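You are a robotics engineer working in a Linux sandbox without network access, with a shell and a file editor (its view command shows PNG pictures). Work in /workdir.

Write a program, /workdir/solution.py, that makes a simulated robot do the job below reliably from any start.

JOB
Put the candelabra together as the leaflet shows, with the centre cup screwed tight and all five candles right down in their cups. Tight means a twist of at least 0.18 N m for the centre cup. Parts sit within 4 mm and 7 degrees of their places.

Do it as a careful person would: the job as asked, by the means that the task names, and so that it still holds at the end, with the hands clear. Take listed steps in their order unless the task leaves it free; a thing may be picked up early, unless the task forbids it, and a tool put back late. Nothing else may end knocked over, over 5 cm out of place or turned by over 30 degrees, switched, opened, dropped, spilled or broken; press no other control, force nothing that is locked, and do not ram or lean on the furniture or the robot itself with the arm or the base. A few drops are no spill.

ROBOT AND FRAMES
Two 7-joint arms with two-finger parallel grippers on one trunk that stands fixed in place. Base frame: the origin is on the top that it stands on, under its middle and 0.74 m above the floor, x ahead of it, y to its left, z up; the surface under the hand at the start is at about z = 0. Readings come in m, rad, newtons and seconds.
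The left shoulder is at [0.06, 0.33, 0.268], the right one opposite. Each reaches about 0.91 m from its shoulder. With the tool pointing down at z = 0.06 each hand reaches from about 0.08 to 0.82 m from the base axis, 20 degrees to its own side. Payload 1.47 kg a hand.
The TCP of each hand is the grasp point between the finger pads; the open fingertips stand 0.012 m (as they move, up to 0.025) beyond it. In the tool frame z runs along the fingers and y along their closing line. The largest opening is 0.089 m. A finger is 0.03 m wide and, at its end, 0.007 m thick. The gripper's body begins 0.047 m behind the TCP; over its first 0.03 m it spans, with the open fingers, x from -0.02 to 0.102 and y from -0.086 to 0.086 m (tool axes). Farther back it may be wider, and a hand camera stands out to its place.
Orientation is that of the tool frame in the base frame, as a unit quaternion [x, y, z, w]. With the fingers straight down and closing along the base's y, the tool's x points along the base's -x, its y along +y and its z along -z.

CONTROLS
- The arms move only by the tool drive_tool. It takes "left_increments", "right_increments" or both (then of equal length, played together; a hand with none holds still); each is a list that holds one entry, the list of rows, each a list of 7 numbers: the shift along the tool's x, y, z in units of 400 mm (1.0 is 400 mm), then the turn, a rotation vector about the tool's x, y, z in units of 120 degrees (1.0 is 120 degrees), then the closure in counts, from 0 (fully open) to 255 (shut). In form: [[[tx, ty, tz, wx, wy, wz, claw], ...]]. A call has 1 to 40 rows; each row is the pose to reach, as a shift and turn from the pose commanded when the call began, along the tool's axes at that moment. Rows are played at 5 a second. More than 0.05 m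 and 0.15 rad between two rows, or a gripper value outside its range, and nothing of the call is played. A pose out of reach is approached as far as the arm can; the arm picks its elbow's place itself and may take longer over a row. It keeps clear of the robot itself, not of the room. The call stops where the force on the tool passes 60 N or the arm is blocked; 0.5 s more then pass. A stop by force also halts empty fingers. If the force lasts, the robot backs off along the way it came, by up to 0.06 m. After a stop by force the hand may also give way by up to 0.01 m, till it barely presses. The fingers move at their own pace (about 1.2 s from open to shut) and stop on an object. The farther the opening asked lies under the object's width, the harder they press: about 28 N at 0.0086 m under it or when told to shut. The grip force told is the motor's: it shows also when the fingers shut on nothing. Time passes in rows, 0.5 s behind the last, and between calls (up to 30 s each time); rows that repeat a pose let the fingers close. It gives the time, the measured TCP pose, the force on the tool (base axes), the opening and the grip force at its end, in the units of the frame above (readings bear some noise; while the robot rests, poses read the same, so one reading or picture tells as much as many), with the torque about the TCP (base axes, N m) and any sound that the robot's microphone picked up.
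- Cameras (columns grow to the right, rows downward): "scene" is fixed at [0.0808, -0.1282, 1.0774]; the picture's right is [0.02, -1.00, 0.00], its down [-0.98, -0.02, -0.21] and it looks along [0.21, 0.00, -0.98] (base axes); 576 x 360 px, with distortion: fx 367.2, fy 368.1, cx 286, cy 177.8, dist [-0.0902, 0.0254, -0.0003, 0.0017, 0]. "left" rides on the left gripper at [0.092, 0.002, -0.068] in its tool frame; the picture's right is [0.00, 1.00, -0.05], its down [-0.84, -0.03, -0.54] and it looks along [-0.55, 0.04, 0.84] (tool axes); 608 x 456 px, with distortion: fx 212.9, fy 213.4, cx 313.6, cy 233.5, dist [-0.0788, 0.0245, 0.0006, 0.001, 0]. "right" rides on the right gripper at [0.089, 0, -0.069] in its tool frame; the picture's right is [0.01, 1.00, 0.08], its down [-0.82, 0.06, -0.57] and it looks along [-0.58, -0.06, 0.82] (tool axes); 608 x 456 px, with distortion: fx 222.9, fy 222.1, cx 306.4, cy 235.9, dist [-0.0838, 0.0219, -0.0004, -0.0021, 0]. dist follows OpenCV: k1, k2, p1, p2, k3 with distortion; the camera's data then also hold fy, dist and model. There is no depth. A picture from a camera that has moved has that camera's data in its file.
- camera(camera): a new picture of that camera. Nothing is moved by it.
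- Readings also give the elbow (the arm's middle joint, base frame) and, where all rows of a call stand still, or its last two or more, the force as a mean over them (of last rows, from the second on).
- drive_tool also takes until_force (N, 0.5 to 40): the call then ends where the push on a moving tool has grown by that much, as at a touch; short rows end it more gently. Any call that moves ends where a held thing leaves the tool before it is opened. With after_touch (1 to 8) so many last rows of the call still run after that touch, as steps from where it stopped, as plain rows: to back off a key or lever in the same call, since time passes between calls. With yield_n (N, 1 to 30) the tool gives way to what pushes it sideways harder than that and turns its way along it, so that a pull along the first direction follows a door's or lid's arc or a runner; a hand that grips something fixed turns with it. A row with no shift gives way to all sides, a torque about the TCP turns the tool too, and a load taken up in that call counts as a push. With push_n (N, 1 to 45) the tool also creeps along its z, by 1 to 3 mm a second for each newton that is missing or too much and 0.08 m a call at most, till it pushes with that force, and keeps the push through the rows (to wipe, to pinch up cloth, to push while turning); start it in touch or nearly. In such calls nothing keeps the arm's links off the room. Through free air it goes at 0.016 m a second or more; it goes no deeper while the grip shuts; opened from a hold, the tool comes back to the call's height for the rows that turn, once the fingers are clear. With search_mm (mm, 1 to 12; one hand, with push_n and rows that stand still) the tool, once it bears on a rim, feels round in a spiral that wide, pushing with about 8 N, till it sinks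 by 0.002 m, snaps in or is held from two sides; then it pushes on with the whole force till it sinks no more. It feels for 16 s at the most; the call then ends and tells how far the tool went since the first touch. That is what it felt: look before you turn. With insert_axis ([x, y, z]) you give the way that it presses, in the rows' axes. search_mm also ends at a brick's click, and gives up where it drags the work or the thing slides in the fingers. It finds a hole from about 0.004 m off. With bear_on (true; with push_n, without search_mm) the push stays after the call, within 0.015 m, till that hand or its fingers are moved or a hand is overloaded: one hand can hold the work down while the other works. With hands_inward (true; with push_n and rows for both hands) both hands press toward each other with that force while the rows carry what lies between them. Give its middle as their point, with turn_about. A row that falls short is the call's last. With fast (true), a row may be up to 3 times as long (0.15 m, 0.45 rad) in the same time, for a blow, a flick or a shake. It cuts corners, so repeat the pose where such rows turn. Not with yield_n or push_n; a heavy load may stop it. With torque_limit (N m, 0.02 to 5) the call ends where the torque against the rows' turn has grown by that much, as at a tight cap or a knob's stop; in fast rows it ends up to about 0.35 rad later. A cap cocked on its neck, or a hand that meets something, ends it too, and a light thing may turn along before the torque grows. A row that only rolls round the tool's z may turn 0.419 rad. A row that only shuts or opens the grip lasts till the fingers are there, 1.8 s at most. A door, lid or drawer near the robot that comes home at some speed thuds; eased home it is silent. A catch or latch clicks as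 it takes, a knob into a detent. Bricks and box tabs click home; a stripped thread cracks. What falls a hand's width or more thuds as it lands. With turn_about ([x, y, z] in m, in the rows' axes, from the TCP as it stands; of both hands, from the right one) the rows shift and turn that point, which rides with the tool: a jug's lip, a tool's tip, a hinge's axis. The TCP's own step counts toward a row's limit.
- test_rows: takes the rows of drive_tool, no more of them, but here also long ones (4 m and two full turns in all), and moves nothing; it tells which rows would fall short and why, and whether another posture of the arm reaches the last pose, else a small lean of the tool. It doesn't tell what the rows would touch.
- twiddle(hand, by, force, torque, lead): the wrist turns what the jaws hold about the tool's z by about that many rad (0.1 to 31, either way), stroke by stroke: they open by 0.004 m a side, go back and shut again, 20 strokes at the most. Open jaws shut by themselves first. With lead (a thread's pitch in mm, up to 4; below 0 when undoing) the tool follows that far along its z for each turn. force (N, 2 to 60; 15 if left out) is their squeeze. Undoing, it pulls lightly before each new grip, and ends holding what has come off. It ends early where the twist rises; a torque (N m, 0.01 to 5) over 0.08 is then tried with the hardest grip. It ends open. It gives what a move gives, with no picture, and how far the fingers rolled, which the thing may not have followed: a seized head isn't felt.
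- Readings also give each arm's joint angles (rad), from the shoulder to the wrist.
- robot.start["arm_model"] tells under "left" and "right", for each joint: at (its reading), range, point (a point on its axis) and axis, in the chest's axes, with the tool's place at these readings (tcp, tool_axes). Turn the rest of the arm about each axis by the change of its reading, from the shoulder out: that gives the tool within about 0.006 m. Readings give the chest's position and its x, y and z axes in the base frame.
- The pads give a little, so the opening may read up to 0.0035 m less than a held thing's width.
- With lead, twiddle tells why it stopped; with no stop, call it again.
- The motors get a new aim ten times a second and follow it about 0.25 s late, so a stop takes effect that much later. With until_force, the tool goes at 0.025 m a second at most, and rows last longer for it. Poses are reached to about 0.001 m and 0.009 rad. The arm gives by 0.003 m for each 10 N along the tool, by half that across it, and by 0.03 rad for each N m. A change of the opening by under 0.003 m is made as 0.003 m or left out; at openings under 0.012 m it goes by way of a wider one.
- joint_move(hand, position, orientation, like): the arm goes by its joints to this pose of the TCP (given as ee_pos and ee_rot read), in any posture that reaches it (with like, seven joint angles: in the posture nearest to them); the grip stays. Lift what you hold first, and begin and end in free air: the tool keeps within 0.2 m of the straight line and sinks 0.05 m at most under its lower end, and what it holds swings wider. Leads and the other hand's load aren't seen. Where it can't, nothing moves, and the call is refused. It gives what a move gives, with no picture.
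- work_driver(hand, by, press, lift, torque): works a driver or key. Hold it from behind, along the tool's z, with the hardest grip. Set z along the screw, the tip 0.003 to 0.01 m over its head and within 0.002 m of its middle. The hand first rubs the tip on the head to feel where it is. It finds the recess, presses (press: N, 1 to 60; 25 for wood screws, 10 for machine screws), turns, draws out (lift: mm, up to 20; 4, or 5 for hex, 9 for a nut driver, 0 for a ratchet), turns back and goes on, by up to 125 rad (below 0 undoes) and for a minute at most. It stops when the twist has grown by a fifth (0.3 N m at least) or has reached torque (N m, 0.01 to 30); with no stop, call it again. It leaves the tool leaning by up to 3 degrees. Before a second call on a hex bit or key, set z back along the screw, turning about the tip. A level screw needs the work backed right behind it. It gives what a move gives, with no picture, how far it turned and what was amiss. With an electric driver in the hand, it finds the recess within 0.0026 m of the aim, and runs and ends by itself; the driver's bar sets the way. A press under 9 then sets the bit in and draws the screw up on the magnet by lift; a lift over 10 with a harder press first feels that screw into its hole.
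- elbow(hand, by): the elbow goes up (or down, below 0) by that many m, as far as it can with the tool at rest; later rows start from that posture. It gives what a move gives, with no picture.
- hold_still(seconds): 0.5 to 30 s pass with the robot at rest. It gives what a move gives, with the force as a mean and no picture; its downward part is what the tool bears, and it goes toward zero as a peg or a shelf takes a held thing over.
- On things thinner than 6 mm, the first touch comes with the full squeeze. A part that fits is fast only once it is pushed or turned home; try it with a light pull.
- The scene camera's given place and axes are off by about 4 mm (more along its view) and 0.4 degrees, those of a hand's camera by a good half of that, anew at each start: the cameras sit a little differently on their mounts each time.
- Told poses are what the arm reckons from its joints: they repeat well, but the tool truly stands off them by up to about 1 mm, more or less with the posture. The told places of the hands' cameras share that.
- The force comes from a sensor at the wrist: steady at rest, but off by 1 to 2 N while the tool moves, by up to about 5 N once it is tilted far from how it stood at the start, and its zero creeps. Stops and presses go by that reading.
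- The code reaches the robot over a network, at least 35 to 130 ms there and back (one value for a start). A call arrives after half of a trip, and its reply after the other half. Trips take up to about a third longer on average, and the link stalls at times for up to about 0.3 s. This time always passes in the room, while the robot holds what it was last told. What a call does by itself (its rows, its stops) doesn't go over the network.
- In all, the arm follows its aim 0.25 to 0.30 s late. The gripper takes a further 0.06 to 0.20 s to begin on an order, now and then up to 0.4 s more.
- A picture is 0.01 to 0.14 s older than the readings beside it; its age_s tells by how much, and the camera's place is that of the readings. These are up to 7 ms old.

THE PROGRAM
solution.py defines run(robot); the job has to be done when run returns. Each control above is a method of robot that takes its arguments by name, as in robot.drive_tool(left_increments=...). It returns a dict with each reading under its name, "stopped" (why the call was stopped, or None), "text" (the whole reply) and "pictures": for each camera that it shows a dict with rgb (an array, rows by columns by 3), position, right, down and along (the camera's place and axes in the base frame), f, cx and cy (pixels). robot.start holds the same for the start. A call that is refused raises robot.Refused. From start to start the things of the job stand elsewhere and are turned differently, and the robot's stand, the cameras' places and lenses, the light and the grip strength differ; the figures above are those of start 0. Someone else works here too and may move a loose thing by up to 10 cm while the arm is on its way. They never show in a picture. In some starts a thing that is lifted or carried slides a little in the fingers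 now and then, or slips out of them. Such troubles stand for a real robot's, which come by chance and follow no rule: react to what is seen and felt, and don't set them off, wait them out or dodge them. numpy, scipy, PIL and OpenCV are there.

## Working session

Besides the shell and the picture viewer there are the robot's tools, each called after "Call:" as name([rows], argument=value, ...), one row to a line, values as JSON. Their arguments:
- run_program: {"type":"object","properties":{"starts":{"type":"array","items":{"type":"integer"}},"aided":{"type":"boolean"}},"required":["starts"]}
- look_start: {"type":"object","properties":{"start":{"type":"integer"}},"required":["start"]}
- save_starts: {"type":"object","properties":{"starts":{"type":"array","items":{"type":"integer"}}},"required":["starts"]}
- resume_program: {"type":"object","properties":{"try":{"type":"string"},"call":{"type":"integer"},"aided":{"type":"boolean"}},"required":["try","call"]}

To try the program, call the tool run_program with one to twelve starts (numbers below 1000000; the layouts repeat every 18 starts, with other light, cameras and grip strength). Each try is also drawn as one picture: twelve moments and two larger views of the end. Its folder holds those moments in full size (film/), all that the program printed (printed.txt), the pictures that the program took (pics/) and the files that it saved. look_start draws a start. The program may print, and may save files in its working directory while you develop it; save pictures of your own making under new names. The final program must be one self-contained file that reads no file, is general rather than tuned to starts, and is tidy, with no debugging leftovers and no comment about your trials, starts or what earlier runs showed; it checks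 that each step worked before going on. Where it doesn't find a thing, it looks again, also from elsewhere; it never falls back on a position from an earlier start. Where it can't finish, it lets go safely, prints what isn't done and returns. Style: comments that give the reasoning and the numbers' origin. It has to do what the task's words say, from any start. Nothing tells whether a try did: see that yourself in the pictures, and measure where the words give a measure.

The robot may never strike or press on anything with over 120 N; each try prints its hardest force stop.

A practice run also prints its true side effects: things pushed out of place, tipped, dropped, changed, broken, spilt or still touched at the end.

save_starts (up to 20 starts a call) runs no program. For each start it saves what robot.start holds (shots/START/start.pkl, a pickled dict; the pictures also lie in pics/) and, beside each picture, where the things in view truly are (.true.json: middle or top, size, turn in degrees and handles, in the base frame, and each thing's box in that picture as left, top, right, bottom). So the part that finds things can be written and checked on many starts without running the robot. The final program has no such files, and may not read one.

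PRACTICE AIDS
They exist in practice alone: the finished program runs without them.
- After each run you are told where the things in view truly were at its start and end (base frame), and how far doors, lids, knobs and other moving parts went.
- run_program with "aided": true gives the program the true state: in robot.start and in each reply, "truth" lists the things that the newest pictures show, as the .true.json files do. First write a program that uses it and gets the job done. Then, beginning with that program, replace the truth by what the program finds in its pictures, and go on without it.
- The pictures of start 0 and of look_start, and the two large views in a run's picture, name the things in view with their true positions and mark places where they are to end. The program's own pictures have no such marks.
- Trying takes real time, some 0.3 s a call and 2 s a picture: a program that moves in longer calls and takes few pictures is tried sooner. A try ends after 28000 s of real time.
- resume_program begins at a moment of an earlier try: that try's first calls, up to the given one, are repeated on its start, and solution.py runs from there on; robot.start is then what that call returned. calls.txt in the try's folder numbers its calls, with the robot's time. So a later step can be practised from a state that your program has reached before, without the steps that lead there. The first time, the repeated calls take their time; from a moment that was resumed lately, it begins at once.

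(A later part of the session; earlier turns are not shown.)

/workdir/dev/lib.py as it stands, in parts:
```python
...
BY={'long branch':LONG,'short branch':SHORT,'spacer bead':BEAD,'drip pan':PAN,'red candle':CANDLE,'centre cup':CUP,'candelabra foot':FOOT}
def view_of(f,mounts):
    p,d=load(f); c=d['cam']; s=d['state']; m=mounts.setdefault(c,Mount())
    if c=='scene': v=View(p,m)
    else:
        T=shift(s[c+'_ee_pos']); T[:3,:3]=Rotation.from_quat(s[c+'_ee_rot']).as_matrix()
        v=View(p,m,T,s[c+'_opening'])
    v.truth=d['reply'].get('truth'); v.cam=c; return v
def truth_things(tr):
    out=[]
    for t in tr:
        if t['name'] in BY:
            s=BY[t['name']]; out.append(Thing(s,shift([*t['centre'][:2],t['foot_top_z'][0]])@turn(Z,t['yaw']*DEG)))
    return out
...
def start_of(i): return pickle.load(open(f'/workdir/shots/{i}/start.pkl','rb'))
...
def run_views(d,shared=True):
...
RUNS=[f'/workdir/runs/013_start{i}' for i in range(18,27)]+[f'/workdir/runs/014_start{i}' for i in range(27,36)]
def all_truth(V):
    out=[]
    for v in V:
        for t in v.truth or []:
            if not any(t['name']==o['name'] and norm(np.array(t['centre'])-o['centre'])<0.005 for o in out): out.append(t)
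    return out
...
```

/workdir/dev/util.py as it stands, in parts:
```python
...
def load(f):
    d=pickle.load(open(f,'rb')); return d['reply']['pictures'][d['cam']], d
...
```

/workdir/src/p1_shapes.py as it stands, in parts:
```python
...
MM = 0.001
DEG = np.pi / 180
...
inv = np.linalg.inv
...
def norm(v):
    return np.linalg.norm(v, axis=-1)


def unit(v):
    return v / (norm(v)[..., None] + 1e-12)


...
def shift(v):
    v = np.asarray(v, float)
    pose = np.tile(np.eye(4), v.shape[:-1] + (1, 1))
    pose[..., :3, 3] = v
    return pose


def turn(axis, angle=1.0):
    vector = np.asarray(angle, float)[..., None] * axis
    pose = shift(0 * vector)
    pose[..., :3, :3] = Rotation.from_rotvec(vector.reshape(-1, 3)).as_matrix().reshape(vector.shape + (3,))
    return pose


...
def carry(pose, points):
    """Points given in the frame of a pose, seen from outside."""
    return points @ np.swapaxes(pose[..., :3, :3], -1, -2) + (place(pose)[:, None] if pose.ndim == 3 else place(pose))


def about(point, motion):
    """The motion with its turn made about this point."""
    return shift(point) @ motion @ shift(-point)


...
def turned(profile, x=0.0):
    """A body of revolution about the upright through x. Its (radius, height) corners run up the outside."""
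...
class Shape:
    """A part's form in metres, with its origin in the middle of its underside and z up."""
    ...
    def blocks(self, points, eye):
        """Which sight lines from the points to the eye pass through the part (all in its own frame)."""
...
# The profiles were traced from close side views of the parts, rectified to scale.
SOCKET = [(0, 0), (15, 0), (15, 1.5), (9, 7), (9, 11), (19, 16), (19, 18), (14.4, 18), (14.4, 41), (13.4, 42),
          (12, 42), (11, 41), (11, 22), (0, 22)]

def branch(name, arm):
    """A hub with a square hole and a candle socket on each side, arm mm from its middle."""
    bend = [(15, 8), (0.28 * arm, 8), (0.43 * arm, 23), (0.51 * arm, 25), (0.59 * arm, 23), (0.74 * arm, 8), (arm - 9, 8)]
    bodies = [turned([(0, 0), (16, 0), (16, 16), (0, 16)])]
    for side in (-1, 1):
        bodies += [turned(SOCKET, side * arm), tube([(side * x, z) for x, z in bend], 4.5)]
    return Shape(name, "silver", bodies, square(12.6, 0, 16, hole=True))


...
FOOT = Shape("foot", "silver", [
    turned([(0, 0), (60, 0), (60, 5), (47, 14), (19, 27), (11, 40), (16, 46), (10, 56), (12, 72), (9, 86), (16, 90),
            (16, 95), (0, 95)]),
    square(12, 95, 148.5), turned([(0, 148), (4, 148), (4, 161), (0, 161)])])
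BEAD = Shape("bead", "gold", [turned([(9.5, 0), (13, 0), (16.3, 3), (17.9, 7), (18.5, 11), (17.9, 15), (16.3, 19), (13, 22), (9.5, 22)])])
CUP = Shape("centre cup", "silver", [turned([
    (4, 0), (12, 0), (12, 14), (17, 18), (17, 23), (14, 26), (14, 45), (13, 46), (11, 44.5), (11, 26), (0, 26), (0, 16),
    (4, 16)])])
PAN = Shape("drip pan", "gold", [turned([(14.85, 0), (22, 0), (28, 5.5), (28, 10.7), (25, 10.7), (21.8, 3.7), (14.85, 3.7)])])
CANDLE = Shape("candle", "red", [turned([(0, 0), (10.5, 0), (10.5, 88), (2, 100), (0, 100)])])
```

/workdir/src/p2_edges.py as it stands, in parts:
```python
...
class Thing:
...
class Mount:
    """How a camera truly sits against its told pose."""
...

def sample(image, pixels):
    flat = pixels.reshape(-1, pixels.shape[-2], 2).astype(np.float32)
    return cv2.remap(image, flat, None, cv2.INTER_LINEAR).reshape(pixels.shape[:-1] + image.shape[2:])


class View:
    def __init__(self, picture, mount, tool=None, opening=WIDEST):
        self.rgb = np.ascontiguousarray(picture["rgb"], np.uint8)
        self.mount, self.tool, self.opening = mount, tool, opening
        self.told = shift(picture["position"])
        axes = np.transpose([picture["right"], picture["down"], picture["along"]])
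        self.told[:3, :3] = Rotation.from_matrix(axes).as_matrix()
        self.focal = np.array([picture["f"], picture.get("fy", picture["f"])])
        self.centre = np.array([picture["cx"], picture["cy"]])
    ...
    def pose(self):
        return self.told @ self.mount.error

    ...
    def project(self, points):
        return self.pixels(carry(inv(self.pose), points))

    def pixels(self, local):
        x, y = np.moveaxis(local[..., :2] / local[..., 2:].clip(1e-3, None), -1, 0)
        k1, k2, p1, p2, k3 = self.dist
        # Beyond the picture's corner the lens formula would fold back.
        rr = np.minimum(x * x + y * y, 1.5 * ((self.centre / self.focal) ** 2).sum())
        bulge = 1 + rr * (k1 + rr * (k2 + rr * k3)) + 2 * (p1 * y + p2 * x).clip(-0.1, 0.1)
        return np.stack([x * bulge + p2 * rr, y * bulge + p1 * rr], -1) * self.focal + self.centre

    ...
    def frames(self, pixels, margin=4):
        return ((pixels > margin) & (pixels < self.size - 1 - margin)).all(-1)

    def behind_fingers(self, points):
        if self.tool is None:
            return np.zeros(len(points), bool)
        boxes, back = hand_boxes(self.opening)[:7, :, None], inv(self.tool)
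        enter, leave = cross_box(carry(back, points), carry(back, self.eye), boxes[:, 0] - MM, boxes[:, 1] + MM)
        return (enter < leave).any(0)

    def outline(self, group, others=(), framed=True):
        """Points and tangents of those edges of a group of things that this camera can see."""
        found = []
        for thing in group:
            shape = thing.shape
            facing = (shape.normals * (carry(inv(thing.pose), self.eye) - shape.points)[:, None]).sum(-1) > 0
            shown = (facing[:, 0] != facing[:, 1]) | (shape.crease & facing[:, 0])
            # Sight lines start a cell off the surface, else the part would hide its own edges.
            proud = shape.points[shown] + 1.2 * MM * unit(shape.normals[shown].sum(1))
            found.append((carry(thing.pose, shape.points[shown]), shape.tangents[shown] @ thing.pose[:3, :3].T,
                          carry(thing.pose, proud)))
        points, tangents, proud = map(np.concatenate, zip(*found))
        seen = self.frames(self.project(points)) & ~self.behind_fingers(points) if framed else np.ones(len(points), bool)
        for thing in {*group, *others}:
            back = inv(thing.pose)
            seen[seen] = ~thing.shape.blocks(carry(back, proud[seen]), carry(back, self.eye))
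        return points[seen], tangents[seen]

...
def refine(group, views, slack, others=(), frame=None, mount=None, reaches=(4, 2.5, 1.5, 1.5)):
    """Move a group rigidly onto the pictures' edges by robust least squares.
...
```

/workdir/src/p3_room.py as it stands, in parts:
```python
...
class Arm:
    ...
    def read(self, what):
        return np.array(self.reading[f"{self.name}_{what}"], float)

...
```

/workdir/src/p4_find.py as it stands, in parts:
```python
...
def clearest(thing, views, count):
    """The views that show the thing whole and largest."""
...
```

View /workdir/view/a.png

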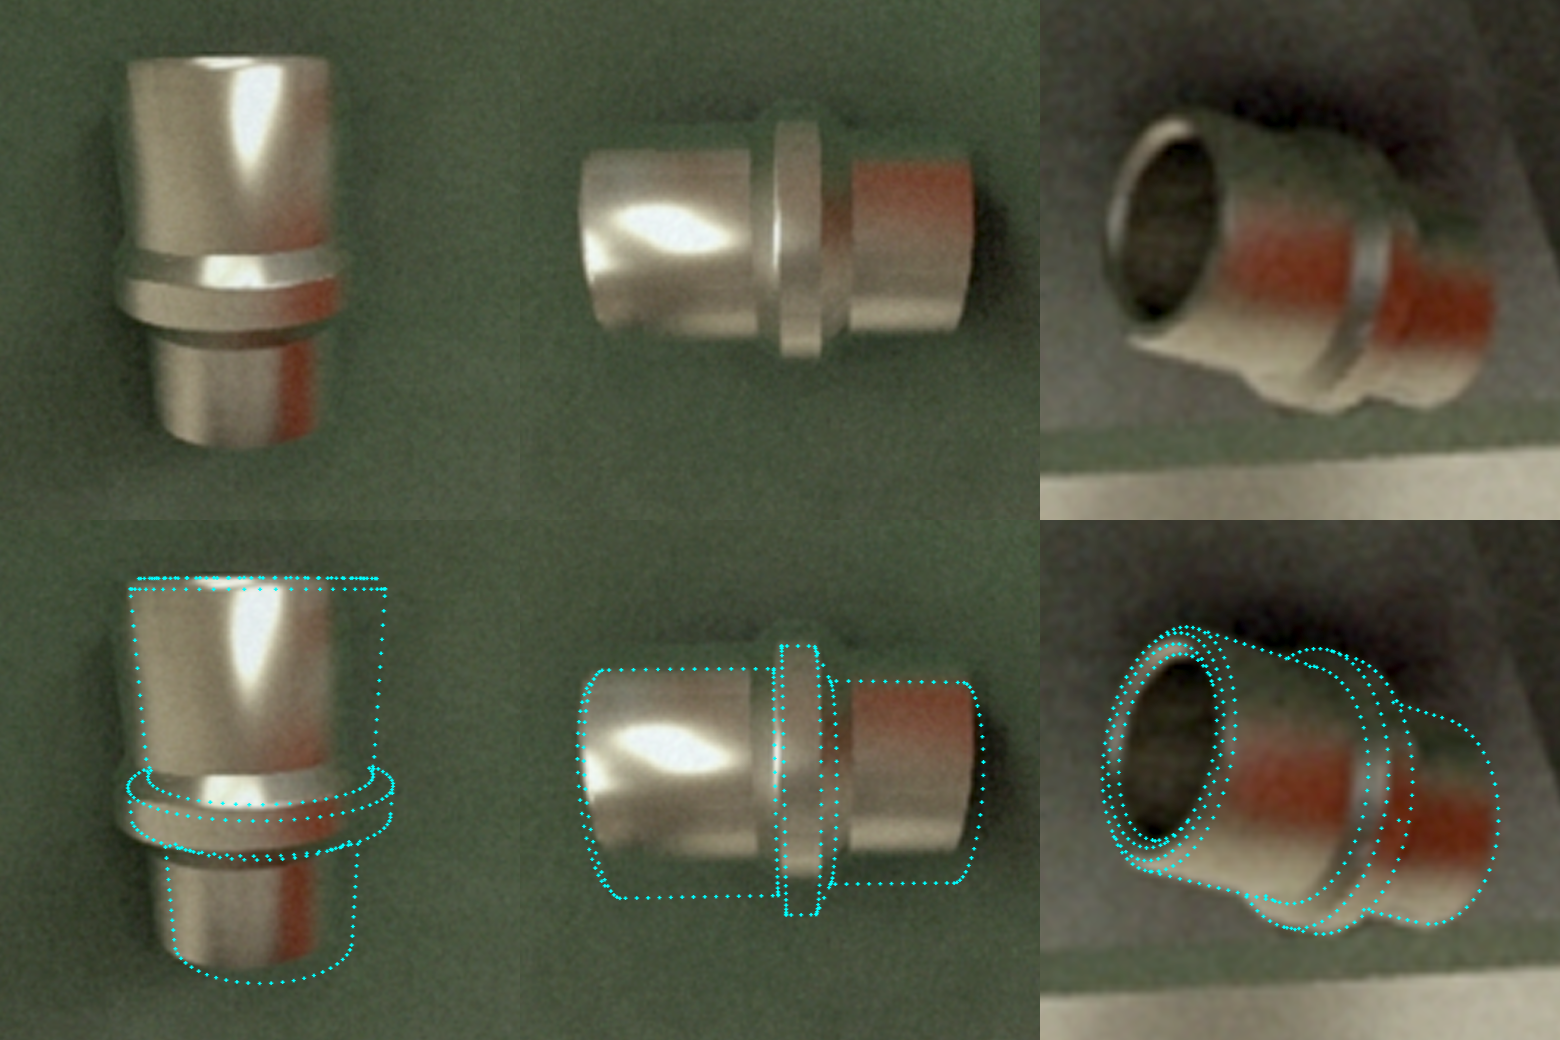

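```bash
cd /workdir && python3 - <<'E'
s=open('/workdir/src/p2_edges.py').read()
old=s[s.index('def sample'):s.index('class View')]
s=s.replace(old,'''def sample(image, pixels):
    count = pixels.size // 2
    sheet = np.resize(pixels.astype(np.float32), (count // 512 + 1, 512, 2))  # OpenCV takes at most 32767 rows
    values = cv2.remap(image, sheet, None, cv2.INTER_LINEAR).reshape(sheet.size // 2, -1)
    return values[:count].reshape(pixels.shape[:-1] + image.shape[2:])


''')
open('/workdir/src/p2_edges.py','w').write(s)
E
python3 /tmp/a.py | tail -4
```

```text
drip pan 14 [18, 11, 18, 19, 19, 19, 18, 18, 43, 36, 19, 71, 59, 66]
drip pan 9 [31, 40, 51, 45, 43, 49, 61, 33, 78]
long branch 7 [46, 64, 59, 66, 69, 52, 73]
long branch 8 [47, 59, 64, 67, 0, 69, 54, 74]
```

View /workdir/view/a.png

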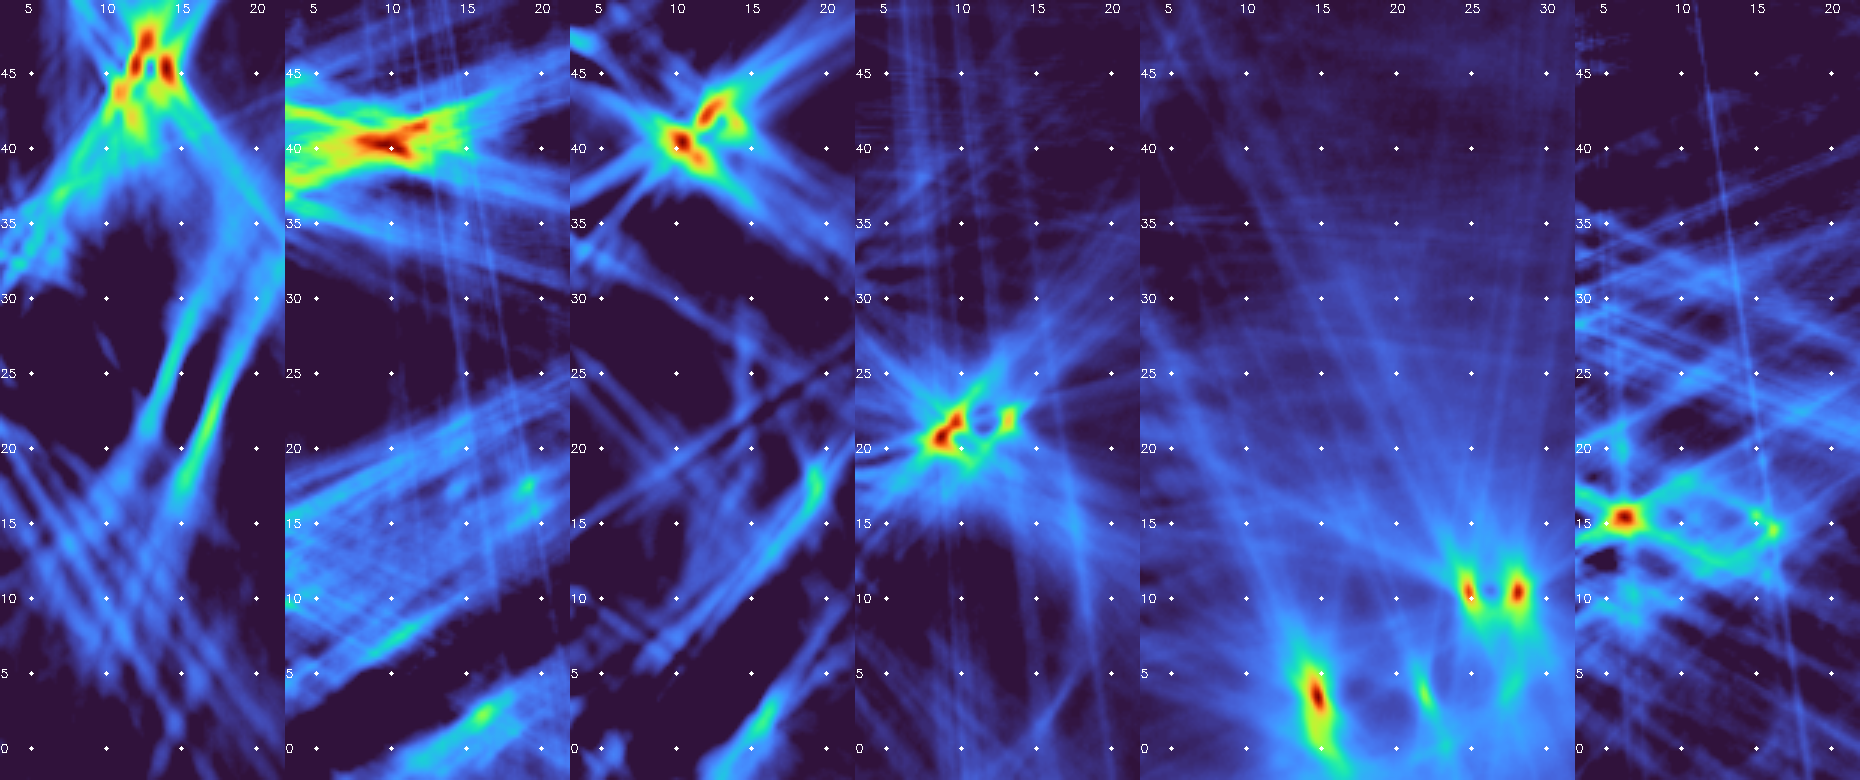

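```bash
cd /workdir && python3 - <<'E'
s=open('/workdir/src/p1_shapes.py').read()
old=s[s.index('BEAD = Shape'):]
s=s.replace(old,'''BEAD = Shape("bead", "gold", [turned([
    (9.6, 0), (13, 0), (16.3, 3), (17.9, 7), (18.5, 11), (17.9, 15), (16.3, 19), (13, 22), (9.6, 22), (8.7, 21),
    (8.7, 1)])])
CUP = Shape("centre cup", "silver", [turned([
    (4, 0), (12, 0), (12, 14), (17, 18), (17, 23), (14, 26), (14, 46), (12, 46), (10.8, 44.4), (10.8, 26), (0, 26),
    (0, 16), (4, 16)])])
PAN = Shape("drip pan", "gold", [turned([(14.8, 0), (23, 0), (28, 4.5), (28, 10.7), (24.8, 10.7), (22, 3.7), (14.8, 3.7)])])
CANDLE = Shape("candle", "red", [turned([(0, 0), (10.5, 0), (10.5, 88), (3, 100), (0, 100)])])
''')
old=s[s.index('SOCKET = '):s.index('def branch')]
s=s.replace(old,'''SOCKET = [(0, 0), (14, 0), (16, 2.4), (9, 7), (9, 11), (19, 15.8), (19, 17.8), (14.1, 17.8), (14.1, 42), (12.1, 42),
          (10.8, 40.4), (10.8, 22), (0, 22)]


''')
s=s.replace("turned([(0, 0), (16, 0), (16, 16), (0, 16)])","turned([(0, 0), (15, 0), (16, 1), (16, 15), (15, 16), (0, 16)])")
open('/workdir/src/p1_shapes.py','w').write(s)
E
cat > /tmp/a.py <<'E'
exec(open('dev/lib.py').read())
def cats(v,t,hz=-0.05):
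    sh=t.shape; to=unit(carry(inv(t.pose),v.eye)-sh.points); c=(sh.normals*to[:,None]).sum(-1); facing=c>0
    up=((2*c[...,None]*sh.normals-to[:,None])@t.pose[2,:3])>hz
    tone=facing*(1+up); lo,hi=tone.min(1),tone.max(1)
    shown=(lo!=hi)|(sh.crease&(lo>0))
    pts=carry(t.pose,sh.points[shown]); tg=sh.tangents[shown]@t.pose[:3,:3].T
    proud=sh.points[shown]+1.2*MM*unit(sh.normals[shown].sum(1))
    ok=v.frames(v.project(pts))&~v.behind_fingers(pts)&~sh.blocks(proud,carry(inv(t.pose),v.eye))
    px=v.project(pts); tx,ty=unit(v.project(pts+1e-4*tg)-px).T; g=sample(v.grain,px); a=g[:,0]*(ty*ty-tx*tx)-g[:,1]*2*tx*ty
    return (sh.crease*100+lo*10+hi)[shown][ok],a[ok]
def rep(name,res):
    k,a=map(np.concatenate,zip(*res)); print(name,' '.join('%03d:%.2f(%d)'%(c,a[k==c].mean(),(k==c).sum()/len(res)) for c in np.unique(k)))
M={}; V=[view_of(f,M) for f in sorted(glob.glob('runs/004_start5/*.pkl')) if 'scene' not in f]
M['left'].error=pickle.load(open('/tmp/m5.pkl','rb')); V=[v for v in V if v.cam=='left']
T=truth_things(all_truth(V)); R={}
for t in T:
    vs=[v for v in clearest(t,V,30) if norm(v.eye-t.middle)<0.3 and unit(v.eye-t.middle)[2]>.55]
    if vs: refine([t],vs,[.001,.001,.0003,0,0,.02]); R.setdefault(t.shape.name,[]).extend(cats(v,t) for v in vs)
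for k in R: rep(k,R[k])
print('survey'); R={}
for d in RUNS[:9]:
    V,M,L=run_views(d); tr=all_truth(V); T=truth_things(tr)
    for t,x in zip(T,[x for x in tr if x['name'] in BY]):
        if x['tilt']>45: t.pose=shift(x['centre'])@turn(Z,x['yaw']*DEG+np.pi/2)@LYING@shift(-CUP.middle); t.ly=1
    for c in M:
        vs=[v for v in V if v.cam==c]; refine([t for t in T if t.shape in(FOOT,PAN,BEAD)],vs,[0]*6,mount=M[c])
    for t in T:
        vs=clearest(t,V,4)
        if hasattr(t,'ly'):
            f=Thing(CUP,about(t.middle,turn(Z,np.pi))@t.pose)
            R.setdefault('flipped',[]).extend(cats(v,f) for v in vs)
            for hz in(-.3,-.15,0.1): R.setdefault('hz%s'%hz,[]).extend(cats(v,t,hz) for v in vs)
        R.setdefault(t.shape.name+' lying'*hasattr(t,'ly'),[]).extend(cats(v,t) for v in vs)
for k in R: rep(k,R[k])
E
python3 /tmp/a.py
```

```text
long branch 001:0.63(258) 012:0.66(153) 101:0.57(107) 102:0.62(141) 111:0.38(34) 112:0.57(235) 122:0.60(34)
bead 001:0.77(81) 012:0.27(40) 101:0.95(17) 102:0.98(6) 111:0.97(0) 112:0.97(42) 122:0.90(49)
short branch 001:0.50(265) 012:0.58(118) 101:0.54(156) 102:0.79(208) 111:0.02(17) 112:0.64(357) 122:0.60(81)
drip pan 001:0.89(15) 012:-0.28(3) 101:0.89(73) 102:0.92(110) 112:0.87(222) 122:0.78(13)
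candle 001:0.73(126) 012:0.36(23) 101:0.19(21) 102:0.16(3) 112:0.46(2) 122:0.73(3)
centre cup 001:0.56(43) 012:-0.42(8) 101:0.49(93) 102:0.94(35) 111:0.46(5) 112:0.79(150) 122:0.48(21)
survey
long branch 001:0.62(354) 012:0.63(201) 101:0.53(186) 102:0.62(184) 111:0.22(22) 112:0.48(384) 122:0.54(72)
bead 001:0.83(105) 012:0.61(47) 101:0.61(30) 102:0.96(0) 111:0.94(2) 112:0.88(57) 122:0.72(52)
short branch 001:0.49(282) 012:0.46(109) 101:0.56(187) 102:0.65(177) 111:0.29(23) 112:0.50(384) 122:0.65(70)
drip pan 001:0.82(15) 012:-0.49(0) 101:0.90(82) 102:0.87(107) 112:0.79(263) 122:0.74(0)
candle 001:0.78(142) 012:0.23(18) 101:0.25(20) 102:0.30(1) 112:0.23(9) 122:0.47(2)
flipped 001:0.38(64) 012:0.42(57) 101:0.33(76) 102:0.69(14) 111:-0.14(74) 112:-0.02(68) 122:0.14(21)
hz-0.3 001:0.57(64) 012:0.56(62) 101:0.38(73) 102:0.64(17) 111:-0.10(57) 112:0.09(63) 122:0.06(39)
hz-0.15 001:0.57(64) 012:0.52(60) 101:0.38(75) 102:0.66(16) 111:-0.10(66) 112:0.07(67) 122:0.15(26)
hz0.1 001:0.57(64) 012:0.42(55) 101:0.39(78) 102:0.69(13) 111:-0.09(80) 112:0.10(69) 122:0.26(10)
centre cup lying 001:0.57(64) 012:0.47(58) 101:0.38(76) 102:0.68(15) 111:-0.10(72) 112:0.08(68) 122:0.21(20)
foot 001:0.44(52) 012:0.37(97) 101:0.63(268) 102:0.77(161) 111:0.43(46) 112:0.70(158)
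centre cup 001:0.52(48) 012:-0.37(7) 101:0.61(84) 102:0.71(38) 111:0.53(11) 112:0.57(155) 122:0.49(14)
```

```bash
cd /workdir && python3 - <<'E'
s=open('/workdir/src/p2_edges.py').read()
old=s[s.index("            facing = (shape.normals"):s.index("            # Sight lines start")]
new='''            sight = unit(carry(inv(thing.pose), self.eye) - shape.points)[:, None]
            facing = (shape.normals * sight).sum(-1)
            # Silver shows a line, too, where what it mirrors changes from the cloth to the room.
            rising = (2 * facing[..., None] * shape.normals - sight) @ thing.pose[2, :3] > -0.15
            tone = (facing > 0) * (1 + rising * (shape.colour == "silver"))
            shown = (tone[:, 0] != tone[:, 1]) | (shape.crease & (tone[:, 0] > 0))
'''
s=s.replace(old,new)
open('/workdir/src/p2_edges.py','w').write(s)
E
cat > /tmp/a.py <<'E'
exec(open('dev/lib.py').read())
ims=[]
for i in range(4,40):
    v=View(start_of(i)['pictures']['scene'],Mount()); im=v.rgb.copy(); im[v.cloth]=im[v.cloth]//2+np.array([0,0,127],np.uint8); ims.append(cv2.resize(im,(300,200)))
sheet(ims,6,'view/a.png')
E
python3 /tmp/a.py
```

```text
(no output)
```

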